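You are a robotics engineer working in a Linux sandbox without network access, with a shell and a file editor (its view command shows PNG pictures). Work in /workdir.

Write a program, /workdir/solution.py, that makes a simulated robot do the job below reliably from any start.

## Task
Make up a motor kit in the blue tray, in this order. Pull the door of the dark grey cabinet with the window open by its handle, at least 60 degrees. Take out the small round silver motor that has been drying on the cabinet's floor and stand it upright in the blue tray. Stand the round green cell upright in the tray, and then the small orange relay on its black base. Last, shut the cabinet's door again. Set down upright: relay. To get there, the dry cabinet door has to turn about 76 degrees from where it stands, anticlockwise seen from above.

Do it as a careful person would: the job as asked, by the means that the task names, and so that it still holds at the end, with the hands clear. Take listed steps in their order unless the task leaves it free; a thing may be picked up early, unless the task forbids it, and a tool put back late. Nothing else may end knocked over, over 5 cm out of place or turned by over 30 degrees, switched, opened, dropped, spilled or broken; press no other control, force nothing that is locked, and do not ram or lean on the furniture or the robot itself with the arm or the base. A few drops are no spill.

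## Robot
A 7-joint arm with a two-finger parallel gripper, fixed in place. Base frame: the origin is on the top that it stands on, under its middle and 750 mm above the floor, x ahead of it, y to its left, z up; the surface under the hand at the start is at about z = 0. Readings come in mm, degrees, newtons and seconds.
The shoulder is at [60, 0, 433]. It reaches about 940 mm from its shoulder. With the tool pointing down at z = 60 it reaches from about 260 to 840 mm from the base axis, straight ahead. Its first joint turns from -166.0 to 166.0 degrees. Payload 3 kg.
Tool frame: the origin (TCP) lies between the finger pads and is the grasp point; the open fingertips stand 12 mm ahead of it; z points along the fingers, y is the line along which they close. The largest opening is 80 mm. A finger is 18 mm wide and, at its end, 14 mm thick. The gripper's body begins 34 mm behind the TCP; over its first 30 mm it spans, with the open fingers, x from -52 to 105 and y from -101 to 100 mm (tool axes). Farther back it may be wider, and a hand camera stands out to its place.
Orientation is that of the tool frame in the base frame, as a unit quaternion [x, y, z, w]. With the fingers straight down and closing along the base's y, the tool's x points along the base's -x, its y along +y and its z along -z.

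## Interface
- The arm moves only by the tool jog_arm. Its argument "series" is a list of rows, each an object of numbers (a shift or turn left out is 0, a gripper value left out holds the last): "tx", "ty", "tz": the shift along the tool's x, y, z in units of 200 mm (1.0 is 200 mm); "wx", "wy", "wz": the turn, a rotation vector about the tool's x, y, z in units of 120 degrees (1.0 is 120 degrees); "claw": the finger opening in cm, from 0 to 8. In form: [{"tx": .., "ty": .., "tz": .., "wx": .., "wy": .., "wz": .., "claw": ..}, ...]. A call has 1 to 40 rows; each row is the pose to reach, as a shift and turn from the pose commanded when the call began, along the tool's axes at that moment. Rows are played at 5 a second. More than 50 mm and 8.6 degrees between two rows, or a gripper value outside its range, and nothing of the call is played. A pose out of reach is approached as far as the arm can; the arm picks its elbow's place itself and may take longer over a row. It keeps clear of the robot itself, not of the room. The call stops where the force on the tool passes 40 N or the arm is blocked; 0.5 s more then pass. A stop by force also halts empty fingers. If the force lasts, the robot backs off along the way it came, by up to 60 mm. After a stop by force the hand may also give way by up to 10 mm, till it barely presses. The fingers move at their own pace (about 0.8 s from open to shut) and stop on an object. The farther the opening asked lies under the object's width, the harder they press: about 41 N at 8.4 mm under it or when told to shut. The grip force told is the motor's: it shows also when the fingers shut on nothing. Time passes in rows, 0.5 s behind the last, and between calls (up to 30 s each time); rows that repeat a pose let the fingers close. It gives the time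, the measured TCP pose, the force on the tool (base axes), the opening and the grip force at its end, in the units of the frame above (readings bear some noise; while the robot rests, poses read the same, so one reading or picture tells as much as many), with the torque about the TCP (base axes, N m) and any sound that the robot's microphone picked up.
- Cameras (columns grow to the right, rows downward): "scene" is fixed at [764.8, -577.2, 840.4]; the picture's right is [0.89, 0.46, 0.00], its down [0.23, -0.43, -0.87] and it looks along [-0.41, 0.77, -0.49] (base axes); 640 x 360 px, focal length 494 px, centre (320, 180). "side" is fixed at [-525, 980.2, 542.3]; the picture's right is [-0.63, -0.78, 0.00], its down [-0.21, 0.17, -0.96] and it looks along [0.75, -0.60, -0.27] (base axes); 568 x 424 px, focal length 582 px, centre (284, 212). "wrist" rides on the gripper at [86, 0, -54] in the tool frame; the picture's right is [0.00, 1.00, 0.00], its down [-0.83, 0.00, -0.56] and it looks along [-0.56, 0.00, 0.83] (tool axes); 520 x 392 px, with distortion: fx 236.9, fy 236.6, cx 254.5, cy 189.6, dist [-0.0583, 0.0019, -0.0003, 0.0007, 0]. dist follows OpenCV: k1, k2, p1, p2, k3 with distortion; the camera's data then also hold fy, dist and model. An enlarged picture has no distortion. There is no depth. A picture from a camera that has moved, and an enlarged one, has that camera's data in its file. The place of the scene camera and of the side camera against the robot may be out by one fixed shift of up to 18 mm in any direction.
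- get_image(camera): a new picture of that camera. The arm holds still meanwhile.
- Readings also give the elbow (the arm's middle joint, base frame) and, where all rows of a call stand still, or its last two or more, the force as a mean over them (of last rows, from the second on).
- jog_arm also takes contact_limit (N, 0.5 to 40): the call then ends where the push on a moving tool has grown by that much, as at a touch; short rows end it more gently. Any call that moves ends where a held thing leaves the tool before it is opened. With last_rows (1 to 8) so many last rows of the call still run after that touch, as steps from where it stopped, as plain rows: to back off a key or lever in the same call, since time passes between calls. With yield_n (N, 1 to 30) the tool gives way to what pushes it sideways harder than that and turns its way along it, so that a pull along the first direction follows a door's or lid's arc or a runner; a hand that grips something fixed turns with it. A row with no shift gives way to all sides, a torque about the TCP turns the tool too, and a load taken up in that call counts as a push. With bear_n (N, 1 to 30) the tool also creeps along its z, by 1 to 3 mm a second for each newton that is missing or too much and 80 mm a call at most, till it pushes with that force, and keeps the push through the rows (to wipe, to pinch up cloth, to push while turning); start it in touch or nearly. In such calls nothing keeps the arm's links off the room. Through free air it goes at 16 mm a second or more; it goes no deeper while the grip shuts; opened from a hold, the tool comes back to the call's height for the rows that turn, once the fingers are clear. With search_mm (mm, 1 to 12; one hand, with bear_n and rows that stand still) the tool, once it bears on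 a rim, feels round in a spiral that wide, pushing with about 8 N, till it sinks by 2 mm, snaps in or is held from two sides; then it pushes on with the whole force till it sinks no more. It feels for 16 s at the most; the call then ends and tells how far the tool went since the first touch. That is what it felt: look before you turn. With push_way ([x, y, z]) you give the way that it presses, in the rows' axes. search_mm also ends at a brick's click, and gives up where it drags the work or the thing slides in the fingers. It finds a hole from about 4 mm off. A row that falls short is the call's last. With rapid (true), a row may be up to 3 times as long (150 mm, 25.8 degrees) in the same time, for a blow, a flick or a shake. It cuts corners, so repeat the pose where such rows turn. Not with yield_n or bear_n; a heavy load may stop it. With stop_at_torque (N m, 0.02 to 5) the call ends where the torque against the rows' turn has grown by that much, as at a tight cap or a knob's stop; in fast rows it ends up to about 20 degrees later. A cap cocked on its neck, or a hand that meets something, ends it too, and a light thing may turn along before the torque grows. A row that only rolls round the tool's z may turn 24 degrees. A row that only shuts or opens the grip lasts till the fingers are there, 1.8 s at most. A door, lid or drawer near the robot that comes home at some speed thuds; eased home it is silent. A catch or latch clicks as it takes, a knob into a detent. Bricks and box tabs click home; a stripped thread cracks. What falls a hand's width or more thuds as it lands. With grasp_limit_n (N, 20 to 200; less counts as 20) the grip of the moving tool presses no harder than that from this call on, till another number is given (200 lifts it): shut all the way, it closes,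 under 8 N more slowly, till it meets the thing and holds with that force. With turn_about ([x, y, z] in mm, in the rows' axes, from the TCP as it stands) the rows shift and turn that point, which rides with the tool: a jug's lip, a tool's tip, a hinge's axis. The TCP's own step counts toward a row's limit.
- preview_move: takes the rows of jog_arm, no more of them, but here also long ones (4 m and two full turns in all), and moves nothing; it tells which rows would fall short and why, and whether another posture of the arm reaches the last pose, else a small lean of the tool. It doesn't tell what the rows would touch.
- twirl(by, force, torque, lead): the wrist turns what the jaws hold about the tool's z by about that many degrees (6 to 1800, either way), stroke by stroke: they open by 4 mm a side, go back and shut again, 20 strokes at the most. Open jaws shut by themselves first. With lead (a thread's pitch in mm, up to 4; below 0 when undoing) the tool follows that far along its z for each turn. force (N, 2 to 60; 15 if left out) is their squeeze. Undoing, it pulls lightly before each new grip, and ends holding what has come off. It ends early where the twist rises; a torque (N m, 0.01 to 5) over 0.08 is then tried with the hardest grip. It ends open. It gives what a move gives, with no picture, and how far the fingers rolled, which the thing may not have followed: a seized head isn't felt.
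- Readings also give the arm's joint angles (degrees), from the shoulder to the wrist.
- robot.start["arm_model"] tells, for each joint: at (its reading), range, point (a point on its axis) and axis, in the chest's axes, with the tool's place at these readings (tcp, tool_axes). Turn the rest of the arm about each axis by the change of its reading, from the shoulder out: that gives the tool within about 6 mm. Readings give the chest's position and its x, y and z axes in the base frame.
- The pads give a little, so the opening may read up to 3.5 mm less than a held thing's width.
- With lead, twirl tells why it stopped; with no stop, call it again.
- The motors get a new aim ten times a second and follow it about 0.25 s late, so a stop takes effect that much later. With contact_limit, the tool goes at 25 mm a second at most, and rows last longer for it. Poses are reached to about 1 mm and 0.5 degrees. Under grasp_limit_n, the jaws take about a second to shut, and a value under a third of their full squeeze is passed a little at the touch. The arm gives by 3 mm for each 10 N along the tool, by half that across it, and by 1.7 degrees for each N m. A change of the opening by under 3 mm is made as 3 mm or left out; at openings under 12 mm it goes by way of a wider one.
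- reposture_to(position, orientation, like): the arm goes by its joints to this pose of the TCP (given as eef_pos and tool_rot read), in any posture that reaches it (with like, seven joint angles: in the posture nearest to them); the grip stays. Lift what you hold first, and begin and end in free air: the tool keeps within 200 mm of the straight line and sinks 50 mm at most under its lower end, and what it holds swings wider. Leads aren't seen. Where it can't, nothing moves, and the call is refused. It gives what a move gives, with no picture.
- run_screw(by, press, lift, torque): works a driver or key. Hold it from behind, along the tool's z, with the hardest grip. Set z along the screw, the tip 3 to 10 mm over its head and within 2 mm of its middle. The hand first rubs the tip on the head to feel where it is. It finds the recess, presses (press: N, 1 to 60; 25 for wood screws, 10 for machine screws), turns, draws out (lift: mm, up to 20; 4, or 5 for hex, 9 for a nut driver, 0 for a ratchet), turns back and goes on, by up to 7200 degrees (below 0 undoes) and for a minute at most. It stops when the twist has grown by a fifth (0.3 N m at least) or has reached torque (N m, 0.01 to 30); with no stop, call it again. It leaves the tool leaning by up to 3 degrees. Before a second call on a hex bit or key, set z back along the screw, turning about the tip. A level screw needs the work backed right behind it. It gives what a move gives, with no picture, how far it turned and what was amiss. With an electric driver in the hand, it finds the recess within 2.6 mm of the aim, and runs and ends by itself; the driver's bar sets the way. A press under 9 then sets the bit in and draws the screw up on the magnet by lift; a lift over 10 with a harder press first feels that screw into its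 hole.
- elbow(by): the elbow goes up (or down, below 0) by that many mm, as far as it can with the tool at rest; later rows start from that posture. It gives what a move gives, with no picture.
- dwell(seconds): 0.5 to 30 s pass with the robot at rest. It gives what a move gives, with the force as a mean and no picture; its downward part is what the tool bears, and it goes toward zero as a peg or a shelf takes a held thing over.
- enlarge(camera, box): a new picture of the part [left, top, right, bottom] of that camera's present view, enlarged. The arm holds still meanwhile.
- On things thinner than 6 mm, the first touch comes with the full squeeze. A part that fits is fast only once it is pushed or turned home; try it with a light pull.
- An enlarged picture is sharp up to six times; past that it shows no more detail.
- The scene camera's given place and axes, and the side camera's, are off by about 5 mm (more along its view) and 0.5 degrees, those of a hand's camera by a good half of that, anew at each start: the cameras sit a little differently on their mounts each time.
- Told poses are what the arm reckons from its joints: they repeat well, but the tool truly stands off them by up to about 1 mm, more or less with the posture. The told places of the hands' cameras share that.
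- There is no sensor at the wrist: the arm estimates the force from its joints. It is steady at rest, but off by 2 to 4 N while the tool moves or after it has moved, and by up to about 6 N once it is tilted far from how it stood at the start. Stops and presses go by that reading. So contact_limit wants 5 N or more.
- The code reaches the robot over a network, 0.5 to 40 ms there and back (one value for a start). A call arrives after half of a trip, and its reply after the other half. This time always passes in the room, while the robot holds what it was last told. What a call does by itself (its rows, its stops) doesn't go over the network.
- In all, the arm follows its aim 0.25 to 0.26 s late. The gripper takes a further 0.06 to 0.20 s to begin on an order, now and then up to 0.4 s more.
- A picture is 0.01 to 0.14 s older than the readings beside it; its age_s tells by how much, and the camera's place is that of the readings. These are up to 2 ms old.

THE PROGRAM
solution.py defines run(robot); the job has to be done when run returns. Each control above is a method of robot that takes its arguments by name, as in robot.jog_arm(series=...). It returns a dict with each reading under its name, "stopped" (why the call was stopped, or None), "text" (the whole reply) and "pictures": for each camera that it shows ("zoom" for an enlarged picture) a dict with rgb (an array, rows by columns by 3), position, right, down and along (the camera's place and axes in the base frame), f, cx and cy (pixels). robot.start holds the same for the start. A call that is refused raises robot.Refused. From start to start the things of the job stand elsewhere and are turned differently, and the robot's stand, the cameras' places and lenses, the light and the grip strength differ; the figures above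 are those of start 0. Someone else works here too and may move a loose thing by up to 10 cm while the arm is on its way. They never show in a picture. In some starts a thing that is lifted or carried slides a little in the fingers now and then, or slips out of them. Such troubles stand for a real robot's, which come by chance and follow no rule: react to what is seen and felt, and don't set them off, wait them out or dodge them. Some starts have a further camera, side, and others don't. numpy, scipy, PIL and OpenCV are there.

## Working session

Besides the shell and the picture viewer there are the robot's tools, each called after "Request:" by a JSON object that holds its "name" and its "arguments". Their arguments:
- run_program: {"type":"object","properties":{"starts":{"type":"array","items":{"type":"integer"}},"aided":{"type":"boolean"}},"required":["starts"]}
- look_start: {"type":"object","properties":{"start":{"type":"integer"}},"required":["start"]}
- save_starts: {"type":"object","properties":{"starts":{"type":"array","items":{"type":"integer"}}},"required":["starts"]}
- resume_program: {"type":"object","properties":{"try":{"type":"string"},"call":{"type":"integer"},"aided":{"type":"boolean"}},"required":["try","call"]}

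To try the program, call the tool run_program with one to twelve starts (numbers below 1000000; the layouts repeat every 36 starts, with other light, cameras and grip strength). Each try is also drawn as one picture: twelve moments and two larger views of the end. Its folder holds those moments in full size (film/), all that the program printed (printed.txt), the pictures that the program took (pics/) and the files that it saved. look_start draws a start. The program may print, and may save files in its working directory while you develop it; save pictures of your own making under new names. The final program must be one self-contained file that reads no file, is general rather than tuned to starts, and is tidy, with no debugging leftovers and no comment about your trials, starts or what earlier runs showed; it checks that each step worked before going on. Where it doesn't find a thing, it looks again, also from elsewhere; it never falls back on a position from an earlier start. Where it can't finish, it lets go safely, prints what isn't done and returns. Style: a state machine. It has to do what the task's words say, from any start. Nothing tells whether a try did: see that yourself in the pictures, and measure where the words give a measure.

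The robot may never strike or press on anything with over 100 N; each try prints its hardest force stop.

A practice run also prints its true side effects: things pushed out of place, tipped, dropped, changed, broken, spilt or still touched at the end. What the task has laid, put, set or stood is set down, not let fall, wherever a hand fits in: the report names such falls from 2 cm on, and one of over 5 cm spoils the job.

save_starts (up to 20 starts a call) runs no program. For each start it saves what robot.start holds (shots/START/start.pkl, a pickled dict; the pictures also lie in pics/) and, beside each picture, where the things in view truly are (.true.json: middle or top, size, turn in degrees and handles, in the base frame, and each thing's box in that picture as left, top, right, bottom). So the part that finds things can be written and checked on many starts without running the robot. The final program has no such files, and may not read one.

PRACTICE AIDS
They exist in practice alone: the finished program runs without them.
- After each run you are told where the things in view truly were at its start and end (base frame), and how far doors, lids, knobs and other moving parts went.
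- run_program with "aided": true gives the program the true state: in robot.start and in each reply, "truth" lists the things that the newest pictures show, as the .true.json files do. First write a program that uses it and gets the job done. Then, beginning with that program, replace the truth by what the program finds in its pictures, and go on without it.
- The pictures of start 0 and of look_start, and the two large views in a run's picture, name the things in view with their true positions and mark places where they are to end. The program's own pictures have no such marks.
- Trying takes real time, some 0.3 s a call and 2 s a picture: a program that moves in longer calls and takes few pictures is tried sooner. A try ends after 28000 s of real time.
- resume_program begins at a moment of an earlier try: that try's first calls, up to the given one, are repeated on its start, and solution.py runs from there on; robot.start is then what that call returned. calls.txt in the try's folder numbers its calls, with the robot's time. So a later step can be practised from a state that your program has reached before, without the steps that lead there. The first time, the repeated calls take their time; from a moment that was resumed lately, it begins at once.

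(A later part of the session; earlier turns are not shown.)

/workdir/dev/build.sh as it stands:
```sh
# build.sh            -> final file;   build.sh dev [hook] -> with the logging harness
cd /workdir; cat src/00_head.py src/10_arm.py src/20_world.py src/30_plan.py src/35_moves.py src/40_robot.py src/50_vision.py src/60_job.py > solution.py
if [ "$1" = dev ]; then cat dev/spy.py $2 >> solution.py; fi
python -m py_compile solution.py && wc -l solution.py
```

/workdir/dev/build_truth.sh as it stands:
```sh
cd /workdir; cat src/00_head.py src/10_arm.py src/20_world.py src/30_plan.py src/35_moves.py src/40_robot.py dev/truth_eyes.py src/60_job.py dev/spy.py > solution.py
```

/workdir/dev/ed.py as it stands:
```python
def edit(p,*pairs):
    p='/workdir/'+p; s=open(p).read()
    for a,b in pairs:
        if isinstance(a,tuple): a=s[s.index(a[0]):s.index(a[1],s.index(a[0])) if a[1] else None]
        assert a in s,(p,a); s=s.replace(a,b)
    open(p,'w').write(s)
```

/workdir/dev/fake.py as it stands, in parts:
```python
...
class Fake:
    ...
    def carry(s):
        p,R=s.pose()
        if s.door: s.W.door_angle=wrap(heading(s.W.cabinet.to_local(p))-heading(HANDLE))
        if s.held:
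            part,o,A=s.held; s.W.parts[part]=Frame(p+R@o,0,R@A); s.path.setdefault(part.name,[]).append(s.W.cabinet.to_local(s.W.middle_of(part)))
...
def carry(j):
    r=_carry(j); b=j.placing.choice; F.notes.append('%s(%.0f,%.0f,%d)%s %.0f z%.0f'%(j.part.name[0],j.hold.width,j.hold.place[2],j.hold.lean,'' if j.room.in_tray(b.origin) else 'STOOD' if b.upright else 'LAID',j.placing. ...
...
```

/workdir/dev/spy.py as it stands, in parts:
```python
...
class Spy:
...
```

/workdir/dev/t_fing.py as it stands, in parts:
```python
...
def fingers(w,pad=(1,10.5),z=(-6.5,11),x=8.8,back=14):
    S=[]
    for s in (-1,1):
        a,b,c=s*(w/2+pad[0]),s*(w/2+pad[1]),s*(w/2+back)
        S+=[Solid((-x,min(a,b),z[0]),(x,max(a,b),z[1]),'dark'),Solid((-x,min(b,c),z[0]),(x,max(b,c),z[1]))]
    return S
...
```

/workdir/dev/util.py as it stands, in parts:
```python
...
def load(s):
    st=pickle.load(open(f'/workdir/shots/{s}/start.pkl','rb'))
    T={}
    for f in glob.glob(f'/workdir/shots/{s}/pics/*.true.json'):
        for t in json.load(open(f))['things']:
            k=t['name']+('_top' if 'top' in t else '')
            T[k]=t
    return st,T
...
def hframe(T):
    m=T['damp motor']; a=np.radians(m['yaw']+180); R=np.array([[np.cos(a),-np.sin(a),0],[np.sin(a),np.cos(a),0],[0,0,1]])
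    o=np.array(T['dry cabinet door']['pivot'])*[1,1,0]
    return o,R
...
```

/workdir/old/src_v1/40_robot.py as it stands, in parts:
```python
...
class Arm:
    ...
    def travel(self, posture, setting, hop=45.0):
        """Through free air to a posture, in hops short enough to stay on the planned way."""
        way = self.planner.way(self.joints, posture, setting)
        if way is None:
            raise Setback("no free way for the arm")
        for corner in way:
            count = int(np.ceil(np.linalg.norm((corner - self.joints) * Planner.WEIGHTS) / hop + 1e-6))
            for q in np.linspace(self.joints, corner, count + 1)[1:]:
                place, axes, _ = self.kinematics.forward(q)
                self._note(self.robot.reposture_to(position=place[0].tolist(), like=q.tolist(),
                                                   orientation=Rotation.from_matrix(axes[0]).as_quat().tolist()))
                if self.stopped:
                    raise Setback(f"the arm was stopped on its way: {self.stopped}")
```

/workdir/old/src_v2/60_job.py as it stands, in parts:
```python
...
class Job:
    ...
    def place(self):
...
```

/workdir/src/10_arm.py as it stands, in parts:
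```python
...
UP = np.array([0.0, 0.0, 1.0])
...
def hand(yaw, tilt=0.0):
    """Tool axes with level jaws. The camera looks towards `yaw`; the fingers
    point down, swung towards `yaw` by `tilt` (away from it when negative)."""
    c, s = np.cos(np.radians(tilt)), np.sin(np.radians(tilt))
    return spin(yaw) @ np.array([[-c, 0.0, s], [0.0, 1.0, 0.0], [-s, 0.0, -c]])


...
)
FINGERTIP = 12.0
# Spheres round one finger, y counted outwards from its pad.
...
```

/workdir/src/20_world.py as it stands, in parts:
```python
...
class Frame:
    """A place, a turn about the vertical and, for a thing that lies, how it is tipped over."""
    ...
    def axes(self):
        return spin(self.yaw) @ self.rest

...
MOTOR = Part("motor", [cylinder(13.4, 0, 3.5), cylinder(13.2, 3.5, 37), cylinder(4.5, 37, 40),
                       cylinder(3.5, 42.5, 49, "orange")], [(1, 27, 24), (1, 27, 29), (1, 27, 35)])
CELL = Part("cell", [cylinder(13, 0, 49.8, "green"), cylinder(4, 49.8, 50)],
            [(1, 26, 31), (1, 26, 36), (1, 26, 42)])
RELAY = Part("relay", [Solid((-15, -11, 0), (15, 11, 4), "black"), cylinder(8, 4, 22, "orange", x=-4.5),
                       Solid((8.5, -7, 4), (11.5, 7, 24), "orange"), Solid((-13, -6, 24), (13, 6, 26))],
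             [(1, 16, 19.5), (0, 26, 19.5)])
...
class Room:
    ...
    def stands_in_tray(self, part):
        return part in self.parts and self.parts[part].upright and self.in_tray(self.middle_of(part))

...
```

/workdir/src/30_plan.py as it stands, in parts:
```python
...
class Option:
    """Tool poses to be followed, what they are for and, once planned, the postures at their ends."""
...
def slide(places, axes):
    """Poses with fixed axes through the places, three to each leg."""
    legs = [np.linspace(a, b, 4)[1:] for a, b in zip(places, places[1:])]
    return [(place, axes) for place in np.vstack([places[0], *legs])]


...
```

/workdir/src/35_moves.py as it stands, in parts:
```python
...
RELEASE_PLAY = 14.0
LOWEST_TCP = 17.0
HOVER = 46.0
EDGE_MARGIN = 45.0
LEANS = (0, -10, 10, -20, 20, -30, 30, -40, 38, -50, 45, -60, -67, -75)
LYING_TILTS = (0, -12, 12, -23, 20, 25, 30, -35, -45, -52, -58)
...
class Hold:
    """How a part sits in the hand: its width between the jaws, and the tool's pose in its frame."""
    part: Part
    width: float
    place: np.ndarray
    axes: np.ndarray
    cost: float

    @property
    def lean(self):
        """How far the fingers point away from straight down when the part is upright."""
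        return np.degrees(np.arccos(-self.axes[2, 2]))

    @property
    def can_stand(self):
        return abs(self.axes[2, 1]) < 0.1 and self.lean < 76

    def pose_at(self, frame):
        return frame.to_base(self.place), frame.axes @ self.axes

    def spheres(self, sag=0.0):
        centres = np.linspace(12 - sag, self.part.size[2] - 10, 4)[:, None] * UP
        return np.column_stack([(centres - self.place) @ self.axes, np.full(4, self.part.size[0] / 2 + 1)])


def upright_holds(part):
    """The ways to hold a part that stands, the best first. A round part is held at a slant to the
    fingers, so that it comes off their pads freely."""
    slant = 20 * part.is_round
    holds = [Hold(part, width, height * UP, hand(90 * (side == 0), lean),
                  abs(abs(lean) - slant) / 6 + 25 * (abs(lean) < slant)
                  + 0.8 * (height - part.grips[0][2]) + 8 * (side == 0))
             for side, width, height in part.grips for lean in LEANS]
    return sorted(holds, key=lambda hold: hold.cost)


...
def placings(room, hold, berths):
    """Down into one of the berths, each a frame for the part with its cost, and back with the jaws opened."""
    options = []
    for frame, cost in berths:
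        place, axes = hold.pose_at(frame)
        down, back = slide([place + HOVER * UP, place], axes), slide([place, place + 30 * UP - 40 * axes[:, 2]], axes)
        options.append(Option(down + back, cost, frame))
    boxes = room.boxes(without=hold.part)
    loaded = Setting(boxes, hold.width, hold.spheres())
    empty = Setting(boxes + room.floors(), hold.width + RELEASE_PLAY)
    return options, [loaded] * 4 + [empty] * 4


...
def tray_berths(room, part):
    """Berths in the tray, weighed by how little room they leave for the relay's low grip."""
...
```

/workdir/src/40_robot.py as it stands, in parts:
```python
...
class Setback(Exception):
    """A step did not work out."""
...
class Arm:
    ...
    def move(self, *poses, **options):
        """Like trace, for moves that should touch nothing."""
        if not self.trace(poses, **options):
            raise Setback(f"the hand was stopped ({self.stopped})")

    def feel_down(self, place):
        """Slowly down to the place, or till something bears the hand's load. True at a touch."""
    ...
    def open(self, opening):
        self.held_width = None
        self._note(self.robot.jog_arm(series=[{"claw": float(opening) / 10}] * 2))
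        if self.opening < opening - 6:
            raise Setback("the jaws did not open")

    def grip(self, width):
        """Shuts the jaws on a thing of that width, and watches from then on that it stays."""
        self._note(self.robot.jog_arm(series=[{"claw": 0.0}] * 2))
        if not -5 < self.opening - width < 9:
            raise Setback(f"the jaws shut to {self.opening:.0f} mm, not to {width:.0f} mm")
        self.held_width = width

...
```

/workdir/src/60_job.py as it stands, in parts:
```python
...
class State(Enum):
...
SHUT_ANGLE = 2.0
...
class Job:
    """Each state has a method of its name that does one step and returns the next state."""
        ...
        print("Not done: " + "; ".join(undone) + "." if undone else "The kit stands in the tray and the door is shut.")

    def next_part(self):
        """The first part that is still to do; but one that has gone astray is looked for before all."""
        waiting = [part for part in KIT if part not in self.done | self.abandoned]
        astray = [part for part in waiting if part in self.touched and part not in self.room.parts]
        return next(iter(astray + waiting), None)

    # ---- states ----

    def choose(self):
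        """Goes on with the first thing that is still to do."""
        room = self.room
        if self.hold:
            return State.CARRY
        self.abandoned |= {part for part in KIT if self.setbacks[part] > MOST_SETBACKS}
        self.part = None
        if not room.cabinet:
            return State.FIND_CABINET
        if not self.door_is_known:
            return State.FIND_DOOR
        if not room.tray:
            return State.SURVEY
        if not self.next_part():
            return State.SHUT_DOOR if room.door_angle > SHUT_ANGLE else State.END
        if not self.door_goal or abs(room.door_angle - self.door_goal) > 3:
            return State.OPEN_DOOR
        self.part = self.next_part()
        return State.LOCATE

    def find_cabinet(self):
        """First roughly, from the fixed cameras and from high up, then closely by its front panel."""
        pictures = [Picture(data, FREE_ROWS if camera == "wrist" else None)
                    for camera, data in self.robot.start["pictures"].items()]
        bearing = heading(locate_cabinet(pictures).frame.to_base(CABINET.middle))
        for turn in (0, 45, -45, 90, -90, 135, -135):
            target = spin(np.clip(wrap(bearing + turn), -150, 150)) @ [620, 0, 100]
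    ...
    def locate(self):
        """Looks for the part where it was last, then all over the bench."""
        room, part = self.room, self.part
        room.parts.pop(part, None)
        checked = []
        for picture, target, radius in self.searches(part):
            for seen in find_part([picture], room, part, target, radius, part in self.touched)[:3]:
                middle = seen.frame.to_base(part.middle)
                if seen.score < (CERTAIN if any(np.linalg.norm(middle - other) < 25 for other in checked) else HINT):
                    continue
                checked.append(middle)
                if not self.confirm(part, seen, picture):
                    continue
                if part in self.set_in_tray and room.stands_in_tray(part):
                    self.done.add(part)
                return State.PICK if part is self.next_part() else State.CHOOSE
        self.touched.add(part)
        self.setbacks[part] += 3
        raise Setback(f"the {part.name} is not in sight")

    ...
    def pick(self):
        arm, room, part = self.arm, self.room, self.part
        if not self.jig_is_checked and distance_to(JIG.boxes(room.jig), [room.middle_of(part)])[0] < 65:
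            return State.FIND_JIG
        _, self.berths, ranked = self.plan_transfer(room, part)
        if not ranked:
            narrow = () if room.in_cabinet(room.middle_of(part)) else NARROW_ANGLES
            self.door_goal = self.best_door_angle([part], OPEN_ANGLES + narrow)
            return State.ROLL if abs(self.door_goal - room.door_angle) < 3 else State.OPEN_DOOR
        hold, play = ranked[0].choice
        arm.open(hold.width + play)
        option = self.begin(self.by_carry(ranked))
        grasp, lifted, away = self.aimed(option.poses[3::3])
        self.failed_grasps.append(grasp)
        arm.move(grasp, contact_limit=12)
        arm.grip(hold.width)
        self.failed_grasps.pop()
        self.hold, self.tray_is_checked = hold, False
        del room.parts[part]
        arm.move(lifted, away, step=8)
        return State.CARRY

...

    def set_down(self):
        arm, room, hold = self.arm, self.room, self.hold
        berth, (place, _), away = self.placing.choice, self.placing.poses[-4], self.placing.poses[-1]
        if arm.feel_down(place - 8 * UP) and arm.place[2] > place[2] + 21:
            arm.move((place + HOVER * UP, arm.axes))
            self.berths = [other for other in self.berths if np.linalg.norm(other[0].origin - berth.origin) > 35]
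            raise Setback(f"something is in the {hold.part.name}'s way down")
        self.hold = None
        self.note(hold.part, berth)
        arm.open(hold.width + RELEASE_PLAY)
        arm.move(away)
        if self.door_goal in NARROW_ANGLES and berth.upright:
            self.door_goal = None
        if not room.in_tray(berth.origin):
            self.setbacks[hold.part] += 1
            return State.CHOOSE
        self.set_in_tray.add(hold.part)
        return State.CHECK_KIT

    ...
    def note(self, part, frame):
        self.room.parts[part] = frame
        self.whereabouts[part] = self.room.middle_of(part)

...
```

View /workdir/dev/a.png

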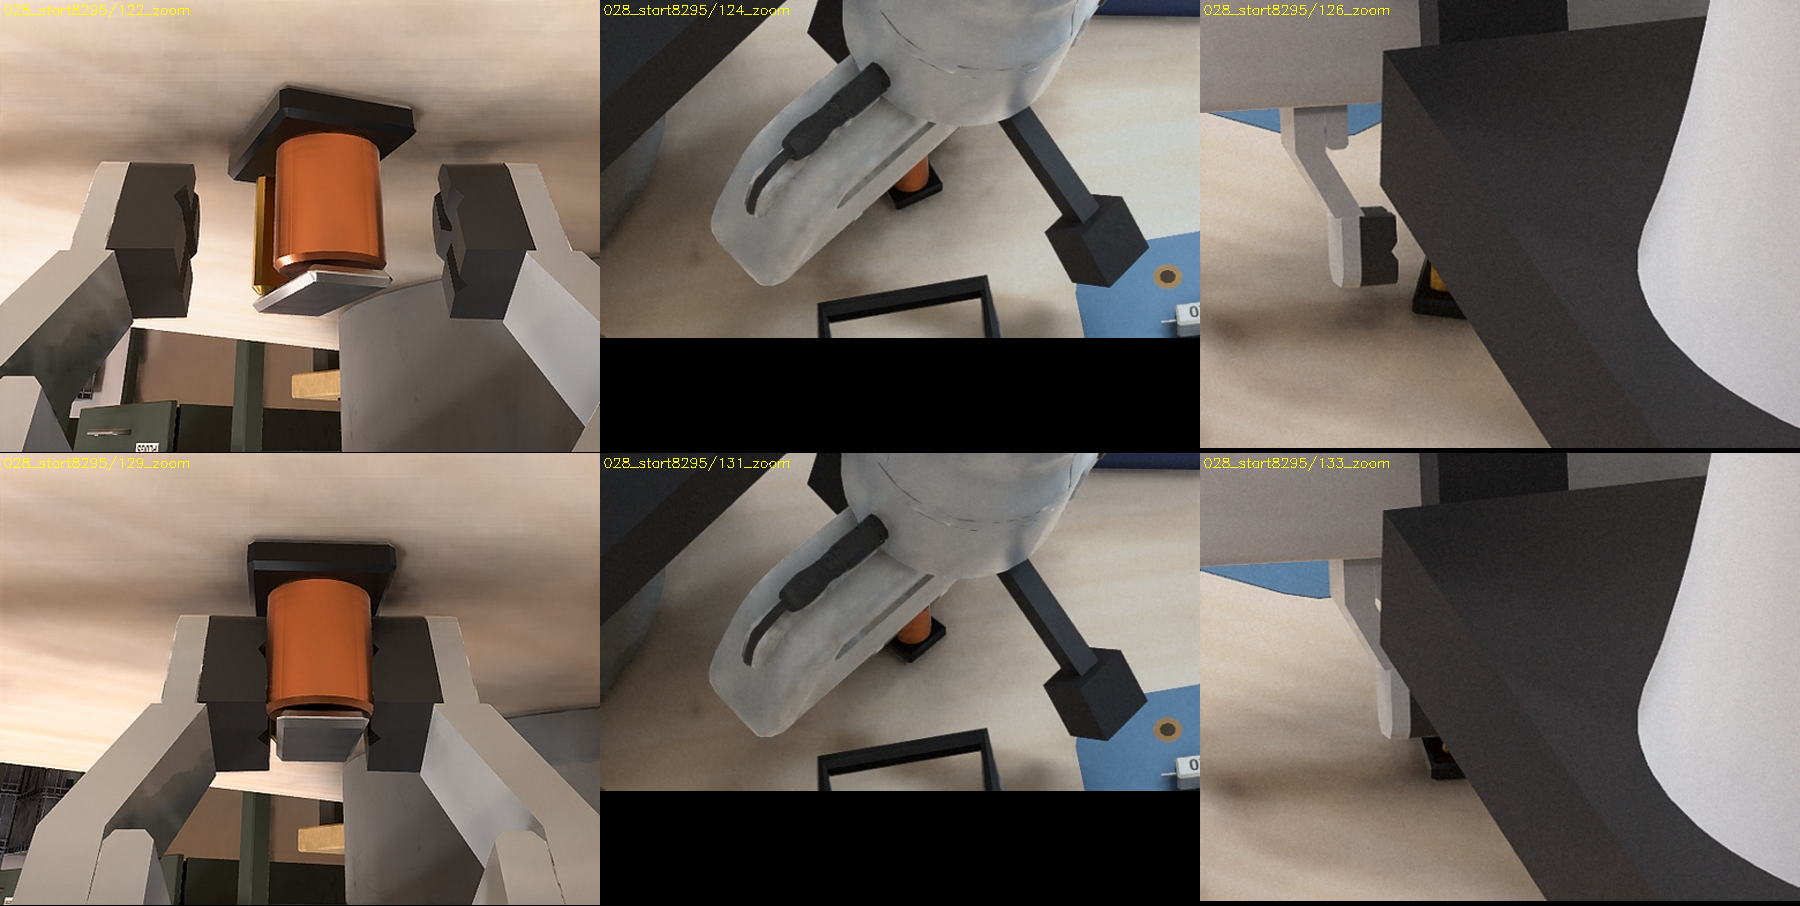

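```bash
cd /workdir && cp -r src old/src_v9
cat > /tmp/e1.py <<'EOF'
exec(open('dev/ed.py').read())
edit('src/35_moves.py',
('''    """How a part sits in the hand: its width between the jaws, and the tool's pose in its frame."""
    part: Part
    width: float
    place: np.ndarray
    axes: np.ndarray
    cost: float
''','''    """How a part sits in the hand: its width between the jaws, the tool's pose in its frame,
    and how far it seems to have slid down since."""
    part: Part
    width: float
    place: np.ndarray
    axes: np.ndarray
    cost: float
    slid: float = 0.0
'''),
('''    def pose_at(self, frame):
''','''    @property
    def longest_slide(self):
        return self.part.size[2] - self.place[2] + fingertip_depth(self.lean)

    def pose_at(self, frame):
'''),
('np.linspace(12 - sag, self.part.size[2] - 10, 4)','np.linspace(12 - sag - self.slid, self.part.size[2] - 10, 4)'),
('''def upright_holds(part):
    """The ways to hold a part that stands, the best first. A round part is held at a slant to the
    fingers, so that it comes off their pads freely."""
    slant = 20 * part.is_round
    holds = [Hold(part, width, height * UP, hand(90 * (side == 0), lean),
''','''def fingertip_depth(lean):
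    """How far the lowest corner of the fingers lies under the TCP."""
    return FINGERTIP * np.cos(np.radians(lean)) + FINGER_WIDTH / 2 * np.sin(np.radians(abs(lean)))


def upright_holds(part):
    """The ways to hold a part that stands, the best first. A round part is held at a slant to the
    fingers, so that it comes off their pads freely."""
    slant = 20 * part.is_round
    holds = [Hold(part, width, max(height, OVER_FOOT + fingertip_depth(lean)) * UP, hand(90 * (side == 0), lean),
'''),
('''LOWEST_TCP = 17.0
''','''LOWEST_TCP = 17.0
# The fingertips stay this high on a part that stands, so as to shut over the relay's base.
OVER_FOOT = 6.5
'''),
('''        down, back = slide([place + HOVER * UP, place], axes), slide([place, place + 30 * UP - 40 * axes[:, 2]], axes)
        options.append(Option(down + back, cost, frame))
''','''        down = slide([place + (HOVER + hold.slid) * UP, place], axes)
        back = slide([place, place + (30 + hold.slid) * UP - 40 * axes[:, 2]], axes)
        options.append(Option(down + back, cost, frame))
'''))
edit('src/10_arm.py',('FINGERTIP = 12.0','FINGERTIP, FINGER_WIDTH = 12.0, 18.0'))
edit('src/40_robot.py',
('''        if not -5 < self.opening - width < 9:
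''','''        if self.stopped:
            raise Setback(f"the jaws were stopped ({self.stopped})")
        if not -5 < self.opening - width < 9:
'''))
edit('src/60_job.py',
('''    def set_down(self):
        arm, room, hold = self.arm, self.room, self.hold
        berth, (place, _), away = self.placing.choice, self.placing.poses[-4], self.placing.poses[-1]
        if arm.feel_down(place - 8 * UP) and arm.place[2] > place[2] + 21:
            arm.move((place + HOVER * UP, arm.axes))
            self.berths = [other for other in self.berths if np.linalg.norm(other[0].origin - berth.origin) > 35]
            raise Setback(f"something is in the {hold.part.name}'s way down")
''','''    def set_down(self):
        """Lowers the part till it is borne. A touch that comes very early counts only if it came just as early
        at another berth, which shows that the part has slid down in the fingers."""
        arm, room, hold = self.arm, self.room, self.hold
        berth, (place, _), away = self.placing.choice, self.placing.poses[-4], self.placing.poses[-1]
        arm.feel_down(place - 8 * UP)
        early = arm.place[2] - place[2]
        if early > 21 and abs(early - hold.slid) > 4:
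            hold.slid = min(early, hold.longest_slide)
            arm.move((place + (HOVER + hold.slid) * UP, arm.axes))
            self.berths = [other for other in self.berths if np.linalg.norm(other[0].origin - berth.origin) > 35]
            raise Setback(f"the {hold.part.name} touched down {early:.0f} mm early")
'''),
('''    # ---- states ----
''','''    @property
    def door_is_open(self):
        return bool(self.door_goal) and abs(self.room.door_angle - self.door_goal) <= 3

    # ---- states ----
'''),
('''        if not self.next_part():
            return State.SHUT_DOOR if room.door_angle > SHUT_ANGLE else State.END
        if not self.door_goal or abs(room.door_angle - self.door_goal) > 3:
            return State.OPEN_DOOR
        self.part = self.next_part()
        return State.LOCATE
''','''        part = self.next_part()
        if not part:
            return State.SHUT_DOOR if room.door_angle > SHUT_ANGLE else State.END
        needs_second_look = part in self.set_in_tray and part not in room.parts
        if not (self.door_is_open or needs_second_look):
            return State.OPEN_DOOR
        self.part = part
        return State.LOCATE
'''),
('return State.PICK if part is self.next_part() else State.CHOOSE','return State.PICK if part is self.next_part() and self.door_is_open else State.CHOOSE'),
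('return State.ROLL if abs(self.door_goal - room.door_angle) < 3 else State.OPEN_DOOR','return State.ROLL if self.door_is_open else State.OPEN_DOOR'))
EOF
python /tmp/e1.py; cat dev/fake.py; cat dev/many.sh
```

```text
# toy world for dry runs of planning + job logic. usage: fake.py mode starts...   mode: plain|slip|lie|move
import sys,time,io,contextlib,os,traceback; sys.path.insert(0,'/workdir/dev')
from util import *
exec(''.join(open(f'/workdir/src/{n}.py').read() for n in '00_head 10_arm 20_world 30_plan 35_moves 40_robot 50_vision 60_job'.split()))
NAMES={MOTOR:'damp motor',CELL:'cell with a tab',RELAY:'open relay'}
class Fake:
    class Refused(Exception): pass
    def __init__(s,n,mode):
        st,T=load(n%36); s.K=Kinematics(st); s.q=np.array(st['joint angles']); s.w=80; s.start=st; s.mode=mode; s.rng=np.random.default_rng(n); s.n=0; s.hops=0
        o,R=hframe(T); t=T.get('blue board tray'); c=t['centre'] if t else T['blue board tray_top']['top']; t=t or T['blue board tray_top']
        s.W=Room(Frame(o,heading(R[:,0])),0,Frame(np.array(c)*[1,1,0],t['yaw']),{p:Frame(np.array([*T[k]['centre'][:2],T[k]['foot_top_z'][0]],float),T[k]['yaw']) for p,k in NAMES.items()})
        s.held=None; s.door=False; s.victim=KIT[s.rng.integers(1,3)] if mode=='knock' else KIT[s.rng.integers(3)] if mode!='plain' else None; s.count=s.rng.integers(3,45); s.notes=[]; s.path={}; s.hits={}
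    def pose(s): p,R,_=s.K.forward(s.q); return p[0],R[0]
    def rep(s,stopped=None):
        p,R=s.pose(); s.n+=1; F=np.zeros(3); txt=''
        if s.door and s.W.door_angle<0.2: F=s.W.door.axes[:,0]*30*s.W.door_angle; txt='heard: click'
        return dict(eef_pos=p.tolist(),tool_rot=Rotation.from_matrix(R).as_quat().tolist(),contact_force=F.tolist(),opening=s.w,stopped=stopped,text=txt,**{'joint angles':s.q.tolist()})
    def carry(s):
        p,R=s.pose()
        if s.door: s.W.door_angle=wrap(heading(s.W.cabinet.to_local(p))-heading(HANDLE))
        if s.held:
            part,o,A=s.held; s.W.parts[part]=Frame(p+R@o,0,R@A); s.path.setdefault(part.name,[]).append(s.W.cabinet.to_local(s.W.middle_of(part)))
    def settle(s,part,lie=False,scatter=0):
        f=s.W.parts[part]; A=f.axes
        for _ in range(200):
            m=f.to_base(part.middle)+scatter*s.rng.normal(size=3); spot=s.W.floor_under(m)
            if lie: g=part.resting(spot,s.rng.uniform(0,360),part.lying_rests[s.rng.integers(len(part.lying_rests))])
            elif A[2,2]>0.85: g=part.resting(spot,heading(A[:,0]))
            elif A[2,2]<-0.85: g=part.resting(spot,heading(A[:,0]),tipped(180))
            else: g=part.resting(spot,heading(A[:,2]),max(part.lying_rests,key=lambda r:r[2]@A[2]))
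            if not scatter or (distance_to(s.W.boxes(without=part),g.to_base(part.corners)+[0,0,1]).min()>0.5 and s.W.cabinet.to_local(spot)[1]<355): break
        if lie and part.is_round and s.rng.random()<0.6:
            way=spin(g.yaw+90)[:,0]
            for _ in range(s.rng.integers(20,80)):
                h=g.shifted(way)
                if distance_to(s.W.boxes(without=part),h.to_base(part.corners)+[0,0,1]).min()<0.3:
                    for h in (g.turned(a,part.middle).shifted(way*.5) for a in (2,-2)):
                        if distance_to(s.W.boxes(without=part),h.to_base(part.corners)+[0,0,1]).min()>=0.3: break
                    else: break
                if s.W.cabinet.to_local(h.to_base(part.middle))[1]>350 or s.W.floor_under(h.to_base(part.middle))[2]!=spot[2]: break
                g=h; way=spin(g.yaw+90)[:,0]
        s.W.parts[part]=g
    def watch(s,q):
        c,rad,p,A=s.K.spheres(q); W=s.W; held=s.held and s.held[0]
        near=[k for k in W.parts if k is not held and np.linalg.norm(W.middle_of(k)-p[-1])>45]
        things=[(CABINET_WALLS,W.cabinet,'cab'),(TRAY_WALLS,W.tray,'tray'),(STAND_PLATE,BASE,'plate'),(JIG,W.jig,'jig')]+[(k,W.parts[k],k.name) for k in near]+[(DOOR,W.door,'door')]
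        balls={'links':(c[:,4:],rad[4:])}
        for n,S in (('hand',np.array(HAND_SPHERES,float)),('fingers',finger_spheres(s.w))): balls[n]=(p[:,None]+S[:,:3]@A.swapaxes(1,2),S[:,3])
        if held:
            part,o,B=s.held; L=o+np.linspace(13,part.size[2]-12,4)[:,None]*B[:,2]; balls['load']=(p[:,None]+L@A.swapaxes(1,2),12)
        for shape,f,name in things:
            for n,(cc,r) in balls.items():
                g=(distance_to(shape.boxes(f),cc)-r).min()
                if g<s.hits.get(n+'-'+name,-1.5): s.hits[n+'-'+name]=round(float(g))
    def reposture_to(s,position,orientation,like): s.watch(np.linspace(s.q,like,8)); s.q=np.array(like); s.hops+=bool(s.held); s.top=max(getattr(s,'top',0),position[2]*bool(s.held)); s.carry(); return s.rep()
    def jog_arm(s,series,**k):
        assert 1<=len(series)<=40; p,R=s.pose(); last=np.zeros(6)
        for i,r in enumerate(series):
            v=np.array([r.get(n,0) for n in 'tx ty tz wx wy wz'.split()])*([200]*3+[120]*3)
            assert np.linalg.norm((v-last)[:3])<=50 and (Rotation.from_rotvec(v[3:],degrees=True)*Rotation.from_rotvec(last[3:],degrees=True).inv()).magnitude()<np.radians(8.6); last=v
            s.q=s.K.track(s.q,p+R@v[:3],R@Rotation.from_rotvec(v[3:],degrees=True).as_matrix())[0][0]; s.carry(); s.watch(s.q)
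            if s.held:
                part=s.held[0]; f=s.W.parts[part]
                if 'contact_limit' in k and v[:3]@R[2]<0 and f.to_base(part.corners)[:,2].min()<s.W.floor_under(f.origin)[2]-0.5: return s.rep('touch')
                if part is s.victim and s.mode in('slip','lie') and 'contact_limit' not in k:
                    s.count-=1
                    if s.count<0:
                        s.held=s.victim=None; s.w=0; s.settle(part,s.mode=='lie',25); g=s.W.parts[part]
                        s.notes.append('SLIP %s %s %.0f%s'%(part.name,s.W.cabinet.to_local(g.to_base(part.middle)).round(),wrap(g.yaw-s.W.cabinet.yaw),' tray' if s.W.in_tray(g.origin) else '')); return s.rep('left the tool')
            if s.w==0 and not s.held:
                P_=s.pose()[0]
                for part,f in s.W.parts.items():
                    m=f.to_base(part.middle); top=f.to_base(part.corners)[:,2].max()
                    if not f.upright and np.linalg.norm((P_-m)[:2])<10 and P_[2]-12<top:
                        if 'contact_limit' in k: return s.rep('touch')
                        d=(R@(np.array([series[-1].get(n,0) for n in ('tx','ty','tz')])))*[1,1,0]
                        if np.linalg.norm(d)>0.05 and not getattr(s,'rolled',0)==s.n: s.rolled=s.n; s.W.parts[part]=f.shifted(unit(d)*s.rng.uniform(7,16)); s.notes.append('ROLL')
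            if 'claw' in r and i==0:
                assert 0<=r['claw']<=8
                if r['claw']>0:
                    s.w=r['claw']*10; s.door=False; s.W.door_angle=max(0,s.W.door_angle)
                    if s.held:
                        part=s.held[0]; s.settle(part); s.held=None
                        if s.mode=='head' and part is CELL and s.victim: s.victim=None; s.W.parts[CELL]=CELL.end_for_end(s.W.parts[CELL]); s.notes.append('HEAD')
                else:
                    s.w=0
                    if np.linalg.norm((s.W.door.to_base(HANDLE)-p)[:2])<12 and p[2]>190: s.door=True; s.w=10
                    for part,f in s.W.parts.items():
                        l=f.to_local(p+6*R[:,2]*(not f.upright))
                        if np.hypot(*l[:2])<12.5 and 3<l[2]<part.size[2]+2: s.held=(part,(f.origin-p)@R,R.T@f.axes); s.w=part.size[2] if abs(f.axes[:,2]@R[:,1])>0.7 else 26 if part.is_round or abs(f.axes[:,0]@R[:,1])>0.7 else 15
        return s.rep()
    def get_image(s,camera):
        p,R=s.pose()
        if s.mode=='knock' and s.held and s.held[0] is s.victim and s.W.in_tray(s.W.middle_of(s.victim)):
            part=s.victim; s.held=s.victim=None; s.w=0; other=KIT[s.rng.integers(KIT.index(part))]; s.W.parts[part]=Frame(s.W.parts[other].origin+90*UP)
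            keep=s.W.parts.pop(part); s.settle(other,True,18); s.W.parts[part]=keep; s.settle(part,s.rng.random()<.8,22)
            s.notes.append('KNOCK '+' '.join('%s %s %.0f'%(k.name,s.W.tray.to_local(s.W.middle_of(k)).round(),wrap(s.W.parts[k].yaw-s.W.tray.yaw)) for k in (part,other)))
        if s.mode=='move' and s.victim and np.linalg.norm(s.W.middle_of(s.victim)-p)<85:
            part,f=s.victim,s.W.parts[s.victim]; s.victim=None
            for _ in range(300):
                g=f.shifted(spin(s.rng.uniform(0,360))[:,0]*s.rng.uniform(60,100)).turned(s.rng.normal(0,20)); l=s.W.cabinet.to_local(g.origin)
                if s.W.floor_under(g.origin)[2]==f.origin[2] and distance_to(s.W.boxes(without=part),g.origin[None]+[0,0,35])[0]>28 and l[1]<345 and (part is not MOTOR or l[0]>25): break
            s.W.parts[part]=g; s.notes.append('MOVED %s %s'%(part.name,l.round()))
        c,n=np.cos(np.radians(34)),np.sin(np.radians(34))
        return dict(pictures={'wrist':dict(s.start['pictures']['wrist'],position=p+R@CAMERA_PLACE,right=R[:,1],down=R@[-c,0,-n],along=R@[-n,0,c])})
    def enlarge(s,camera,box):
        assert 0<=box[0]<box[2]<=520 and 0<=box[1]<box[3]<=392,box
        return dict(pictures={'zoom':s.get_image(camera)['pictures']['wrist']})
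def cell_by_its_tab(p,room,f): return f if f.axes[:,2]@F.W.parts[CELL].axes[:,2]>0 else CELL.end_for_end(f)
def shows(P,pt): return all(p.pixels(pt)[1] for p in P)
def camera_correction(*a): return np.zeros(3)
NOISE=float(os.environ.get('NOISE',0))
def noisy(f,mm,deg,pivot=(0,0,0)): return f.turned(NOISE*deg*F.rng.normal(),pivot).shifted(NOISE*mm*F.rng.normal(size=3)*[1,1,0])
def locate_cabinet(P): return Sighting(.5,F.W.cabinet)
def measure_jig(p,g): F.notes.append('JIG'); return Sighting(.5*shows([p],F.W.jig.origin),noisy(F.W.jig,1.6,0))
def match(P,shape,frames,*a): return [Sighting(.5*(shape is TRAY or shows(P,frames[0].to_base(shape.middle)*[1,1,.3])),frames[0])]
def measure_cabinet(p,g): g=noisy(g,1.8,.45,(0,180,0)); F.notes.append('cab%s'%(F.W.cabinet.to_local(g.to_base((-470,50,0)))-[-470,50,0])[:2].round()); return Sighting(.5,g)
def measure_door(p,room,angles): return F.W.door_angle,.5
def find_tray(P,room,a,r): return Sighting(.5*shows(P,F.W.tray.origin),noisy(F.W.tray,1,.6))
def fit_part(P,room,part,f): g=F.W.parts[part]; return Sighting(.5*shows(P,F.W.middle_of(part)),g)
def find_part(P,room,part,a,r,lie):
    g=F.W.parts[part]; g=part.end_for_end(g) if g.axes[2,2]<-.85 else g; return [Sighting(.6,noisy(g,1.1,1.5,part.middle))] if shows(P,F.W.middle_of(part)) and np.linalg.norm((F.W.middle_of(part)-a)[:2])<r+40 and (lie or g.upright) else []
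_pick,_carry,_swing=Job.pick,Job.carry,Job.swing_door
def carry(j):
    r=_carry(j); b=j.placing.choice; F.notes.append('%s(%.0f,%.0f,%d)%s %.0f z%.0f'%(j.part.name[0],j.hold.width,j.hold.place[2],j.hold.lean,'' if j.room.in_tray(b.origin) else 'STOOD' if b.upright else 'LAID',j.placing.cost,np.mean([p[0][2] for p in j.placing.poses[:21]])-j.placing.poses[-4][0][2] if len(j.placing.poses)>8 else -1)); return r
def swing(j,g): F.notes.append('door%d'%g); _swing(j,g)
Job.carry,Job.swing_door=carry,swing
if __name__=='__main__':
    for n in map(int,sys.argv[2:]):
        f=io.StringIO(); t=time.time(); F=Fake(n,sys.argv[1])
        with contextlib.redirect_stdout(f):
            try: run(F)
            except Exception: print(' '.join(traceback.format_exc().split('\n')[-4:]))
        ok=all(F.W.stands_in_tray(p) for p in KIT) and F.W.door_angle<1
        L=[l for l in f.getvalue().split('\n') if l and 'The kit stands' not in l and 'slipped' not in l]
        import pickle; pickle.dump((F.path,F.W.cabinet.to_local(F.W.tray.to_base(TRAY.corners)),F.W.cabinet.to_local(np.zeros(3))),open('/tmp/path_%d.pkl'%n,'wb'))
        print(n,'ok' if ok else 'FAIL','%.0fs'%(time.time()-t),F.n,'hops %d/%.0f'%(F.hops,F.top),'|',' | '.join(F.notes),dict(Counter(L)) or '','HIT %s'%F.hits if F.hits else '',flush=True)
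# many.sh mode start... : toy runs on two cores
export OMP_NUM_THREADS=1; cd /workdir; m=$1; shift
printf '%s\n' "$@" | xargs -P2 -n1 python dev/fake.py $m 2>&1 | sort -n
```

```bash
cd /workdir && python - <<'EOF'
exec(open('dev/ed.py').read())
edit('dev/fake.py',("        if s.mode=='move' and s.victim and","""        if s.mode=='slide' and s.held and s.victim and s.held[0] is not RELAY and s.rng.random()<.6:
            part,o,B=s.held; d=s.rng.uniform(22,30); s.held=(part,o-d*B[:,2],B); s.victim=None; s.carry(); s.notes.append('SLID %s %.0f'%(part.name,d))
        if s.mode=='move' and s.victim and"""),
("def find_part(P,room,part,a,r,lie):\n","def find_part(P,room,part,a,r,lie):\n    if F.mode=='glare' and part is F.victim and F.W.door_angle<1 and part in room.parts and F.W.stands_in_tray(part): F.victim=None; F.notes.append('GLARE'); return []\n"))
EOF
NOISE=1 sh dev/many.sh slide 0 3 5 8 11 15 19 23 24 27 31 34 | cut -c1-330; NOISE=1 sh dev/many.sh glare 1 15 23 30 | cut -c1-300
```

```text
0 ok 45s 107 hops 0/0 | cab[ 1. -0.] | door76 | SLID motor 27 | m(27,24,29) 22 z50 | m(27,24,29) 30 z72 | c(26,31,19) 15 z52 | r(16,20,10) 16 z49 | door0 {'set down: the motor touched down 26 mm early': 1} 
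3 ok 38s 104 hops 0/0 | cab[-3.  8.] | door76 | m(27,24,29) 31 z48 | c(26,31,19) 31 z49 | r(16,20,10) 39 z65 | door0  
5 ok 58s 112 hops 0/0 | cab[-2.  6.] | door76 | SLID motor 29 | m(27,24,29) 23 z49 | m(27,24,29) 19 z73 | c(26,42,59) 25 z51 | r(16,20,0) 17 z48 | door0 {'set down: the motor touched down 27 mm early': 1} 
8 ok 51s 114 hops 0/0 | cab[-4.  4.] | door76 | SLID motor 25 | m(27,24,29) 22 z51 | m(27,24,29) 13 z70 | c(26,31,19) 25 z48 | r(16,21,19) 36 z61 | door0 {'set down: the motor touched down 24 mm early': 1} 
11 ok 40s 105 hops 0/0 | cab[ 4. -6.] | door76 | SLID motor 26 | m(27,24,29) 25 z50 | m(27,24,29) 27 z102 | c(26,31,19) 14 z52 | r(16,20,0) 29 z52 | door0 {'set down: the motor touched down 26 mm early': 1} 
15 ok 101s 129 hops 0/0 | cab[ 0. -6.] | door88 | m(27,24,29) 30 z76 | JIG | SLID cell 27 | c(26,31,19) 25 z56 | c(26,31,19) 26 z72 | r(16,21,19) 37 z58 | door0 {'set down: the cell touched down 26 mm early': 1} 
19 ok 46s 112 hops 0/0 | cab[ 2. -4.] | door76 | SLID motor 28 | m(27,24,40) 15 z50 | m(27,24,40) 26 z73 | c(26,31,19) 22 z48 | r(16,20,0) 24 z53 | door0 {'set down: the motor touched down 27 mm early': 1} 
23 ok 99s 135 hops 16/510 | cab[-3. -4.] | door68 | m(27,24,29) 33 z76 | SLID cell 30 | c(26,31,29) 10 z-1 | c(26,31,29) 39 z79 | r(16,21,19) 25 z48 | door0 {'set down: the cell touched down 28 mm early': 1} 
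24 ok 92s 128 hops 0/0 | cab[-2. -2.] | door88 | m(27,24,29) 25 z49 | JIG | SLID cell 24 | c(26,36,59) 24 z51 | c(26,36,59) 30 z72 | r(16,20,10) 14 z52 | door0 {'set down: the cell touched down 23 mm early': 1} 
27 ok 47s 107 hops 0/0 | cab[ 3. -5.] | door76 | m(27,24,29) 32 z76 | SLID cell 24 | c(26,31,19) 15 z51 | c(26,31,19) 21 z71 | r(16,20,10) 21 z50 | door0 {'set down: the cell touched down 23 mm early': 1} 
31 ok 104s 114 hops 0/0 | cab[ 2. -1.] | door76 | SLID motor 27 | m(27,24,29) 21 z50 | m(27,24,29) 31 z72 | JIG | c(26,31,10) 39 z48 | r(16,20,0) 24 z56 | door0 {'set down: the motor touched down 26 mm early': 1} 
34 ok 55s 116 hops 0/0 | cab[3. 2.] | door76 | m(27,24,29) 16 z49 | JIG | SLID cell 25 | c(26,31,50) 24 z48 | c(26,31,50) 30 z74 | r(16,21,19) 27 z50 | door0 {'set down: the cell touched down 23 mm early': 1} 
1 ok 38s 105 hops 0/0 | cab[-0. -5.] | door76 | m(27,24,29) 26 z50 | c(26,31,19) 21 z49 | r(16,20,0) 21 z61 | door0 | GLARE  
15 ok 94s 123 hops 0/0 | cab[ 0. -6.] | door88 | m(27,24,29) 30 z76 | JIG | c(26,31,19) 23 z53 | r(16,21,19) 32 z76 | door0 | GLARE  
23 ok 95s 140 hops 23/489 | cab[-3. -4.] | door68 | m(27,24,29) 33 z76 | c(26,31,19) 10 z-1 | r(16,21,19) 9 z-1 | door0 | GLARE  
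30 ok 38s 98 hops 0/0 | cab[-1. -2.] | door76 | m(27,24,29) 14 z50 | c(26,31,19) 20 z48 | r(16,20,0) 14 z51 | door0 | GLARE  
```

```bash
cd /workdir && sed -n 66,100p src/10_arm.py; python - <<'EOF'
import sys; sys.path.insert(0,'dev')
from util import *
st,T=load(23); o,R=hframe(T); print(o,np.degrees(np.arctan2(R[1,0],R[0,0])))
import json
am=json.loads(json.dumps(st['arm_model'],default=lambda x:np.asarray(x).tolist()))
open('dev/resume1.py','w').write('''

ARM_MODEL=%r
def run(robot):
    global SPY
    robot.start.setdefault('arm_model',ARM_MODEL)
    SPY=Spy(robot); SPY.job=j=Job(SPY); room=j.room
    room.cabinet=Frame(np.array(%r),%r); room.door_angle=j.door_goal=68; room.tray=Frame(np.array([384.,371,0]),49)
    j.note(MOTOR,Frame(np.array([399.,389,3]))); j.note(RELAY,Frame(np.array([165.,269,0]),-103))
    j.door_is_known=j.door_was_opened=True; j.part=CELL; j.set_in_tray={MOTOR}; j.done={MOTOR}; j.touched={MOTOR,CELL}
    j.hold=min((h for h in upright_holds(CELL) if h.place[2]==31),key=lambda h:abs(h.axes[2,0]-j.arm.axes[2,0]))
    j.berths=tray_berths(room,CELL); j.arm.held_width=26
    try: j.run()
    finally: pickle.dump(SPY.data,open('data.pkl','wb'))
'''%(am,[float(x) for x in o],float(np.degrees(np.arctan2(R[1,0],R[0,0])))))
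EOF
sh dev/build.sh dev dev/resume1.py
```

```text
FINGER_SPHERES = [(-3, 7, 5, 7.5), (3, 7, 5, 7.5), (0, 8, -6, 10), (0, 13, -18, 11), (0, 16, -30, 12)]


class Kinematics:
    """Forward and inverse kinematics for batches of postures (degrees, mm)."""

    def __init__(self, start):
        model = start["arm_model"]
        chest, axes = np.array(start["chest position"]), np.array(start["chest axes"])
        self.low, self.high = np.array(model["range"], float).T
        self.points = chest + np.array(model["point"]) @ axes
        self.axes = np.array(model["axis"]) @ axes
        self.axes /= np.linalg.norm(self.axes, axis=1, keepdims=True)
        self.tcp = chest + np.array(model["tcp"]) @ axes
        self.tool = Rotation.from_matrix((np.array(model["tool_axes"]) @ axes).T).as_matrix()
        self._rebase(-np.array(model["at"]))
        self.shoulder = self.points[0]

    def _rebase(self, change):
        """Re-express the model at zero joint readings."""
        self.cross = np.cross(np.eye(3)[None], self.axes[:, None, :])
        turns, shifts = (part[0] for part in self._links(change[None]))
        self.points = np.einsum("jab,jb->ja", turns, self.points) + shifts
        self.axes = np.einsum("jab,jb->ja", turns, self.axes)
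        self.tcp, self.tool = turns[6] @ self.tcp + shifts[6], turns[6] @ self.tool
        self.cross = np.cross(np.eye(3)[None], self.axes[:, None, :])

    def _links(self, q):
        a = np.radians(q)[:, :, None, None]
        turns = np.eye(3) + np.sin(a) * self.cross + (1 - np.cos(a)) * (self.cross @ self.cross)
        shifts = self.points - (turns @ self.points[:, :, None])[..., 0]
        for j in range(1, 7):
            shifts[:, j] = shifts[:, j - 1] + (turns[:, j - 1] @ shifts[:, j, :, None])[..., 0]
            turns[:, j] = turns[:, j - 1] @ turns[:, j]
        return turns, shifts
[631. 316.   0.] 45.0
2007 solution.py
```

Request:
{"name": "resume_program", "arguments": {"try": "025_start11183", "call": 84, "aided": true}}

```text
start 11183: the program ran to its end; ended at 407 s after 72 calls; force stops 0; side effects: none; picture: runs/029_start11183/film.png
truly, at the start (base frame, mm): dry cabinet door middle [504.0, 445.0, 250.0], turned to 0.0 degrees (shut 0.0, open 92.0); damp motor middle [502.0, 502.0, 125.0], turned -135.0 degrees; blue board tray top [384.0, 371.0, 3.0], turned 49.0 degrees; cell with a tab middle [395.0, 84.0, 25.0], turned 171.0 degrees; open relay middle [165.0, 269.0, 13.0], turned -103.0 degrees; wire spool middle [689.0, 513.0, 307.0], turned -45.0 degrees; hot air wand middle [619.0, -18.0, 225.0], turned -135.0 degrees
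truly, at the end (base frame, mm): dry cabinet door middle [504.0, 445.0, 250.0], turned to 0.0 degrees (shut 0.0, open 92.0); damp motor middle [399.0, 389.0, 28.0], turned 165.0 degrees; blue board tray top [384.0, 371.0, 3.0], turned 49.0 degrees; cell with a tab middle [393.0, 330.0, 28.0], turned -60.0 degrees; open relay middle [347.0, 371.0, 16.0], turned -41.0 degrees; blue board tray middle [384.0, 371.0, 15.0], turned 49.0 degrees; dry cabinet power switch middle [409.0, 543.0, 45.0], turned to -7.0 degrees (shut -7.0, open 7.0); amplifier board middle [495.0, 269.0, 7.0], turned -135.0 degrees; salvage board middle [417.0, 191.0, 7.0], turned -135.0 degrees; dry cabinet middle [612.0, 548.0, 200.0], turned -45.0 degrees; circuit board middle [583.0, 619.0, 285.0], turned -45.0 degrees; sleeved cell pack middle [573.0, 205.0, 10.0], turned -135.0 degrees; power resistor middle [342.0, 117.0, 5.0], turned -139.0 degrees; washed board middle [488.0, 120.0, 1.0], turned -135.0 degrees; hot air station power switch middle [629.0, 88.0, 40.0], turned to -7.0 degrees (shut -7.0, open 7.0); hot air station heat knob middle [569.0, 34.0, 60.0], turned to 0.0 degrees (shut 0.0, open 120.0)
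truly, parts that move: dry cabinet door turns from 0 (shut) to 92 (open) degrees: 0 at the start, 0 to 68.2 on the way, 0 at the end; dry cabinet power switch turns from -7 (shut) to 7 (open) degrees: -7 at the start, -7 to -7 on the way, -7 at the end; hot air station power switch turns from -7 (shut) to 7 (open) degrees: -7 at the start, -7 to -7 on the way, -7 at the end; hot air station heat knob turns from 0 (shut) to 120 (open) degrees: 0 at the start, 0 to 0 on the way, 0 at the end; test jig clamp lid turns from 0 (shut) to 100 (open) degrees: -0 at the start, -0 to -0 on the way, -0 at the end
set down: the cell touched down 26 mm early
The kit stands in the tray and the door is shut.
```

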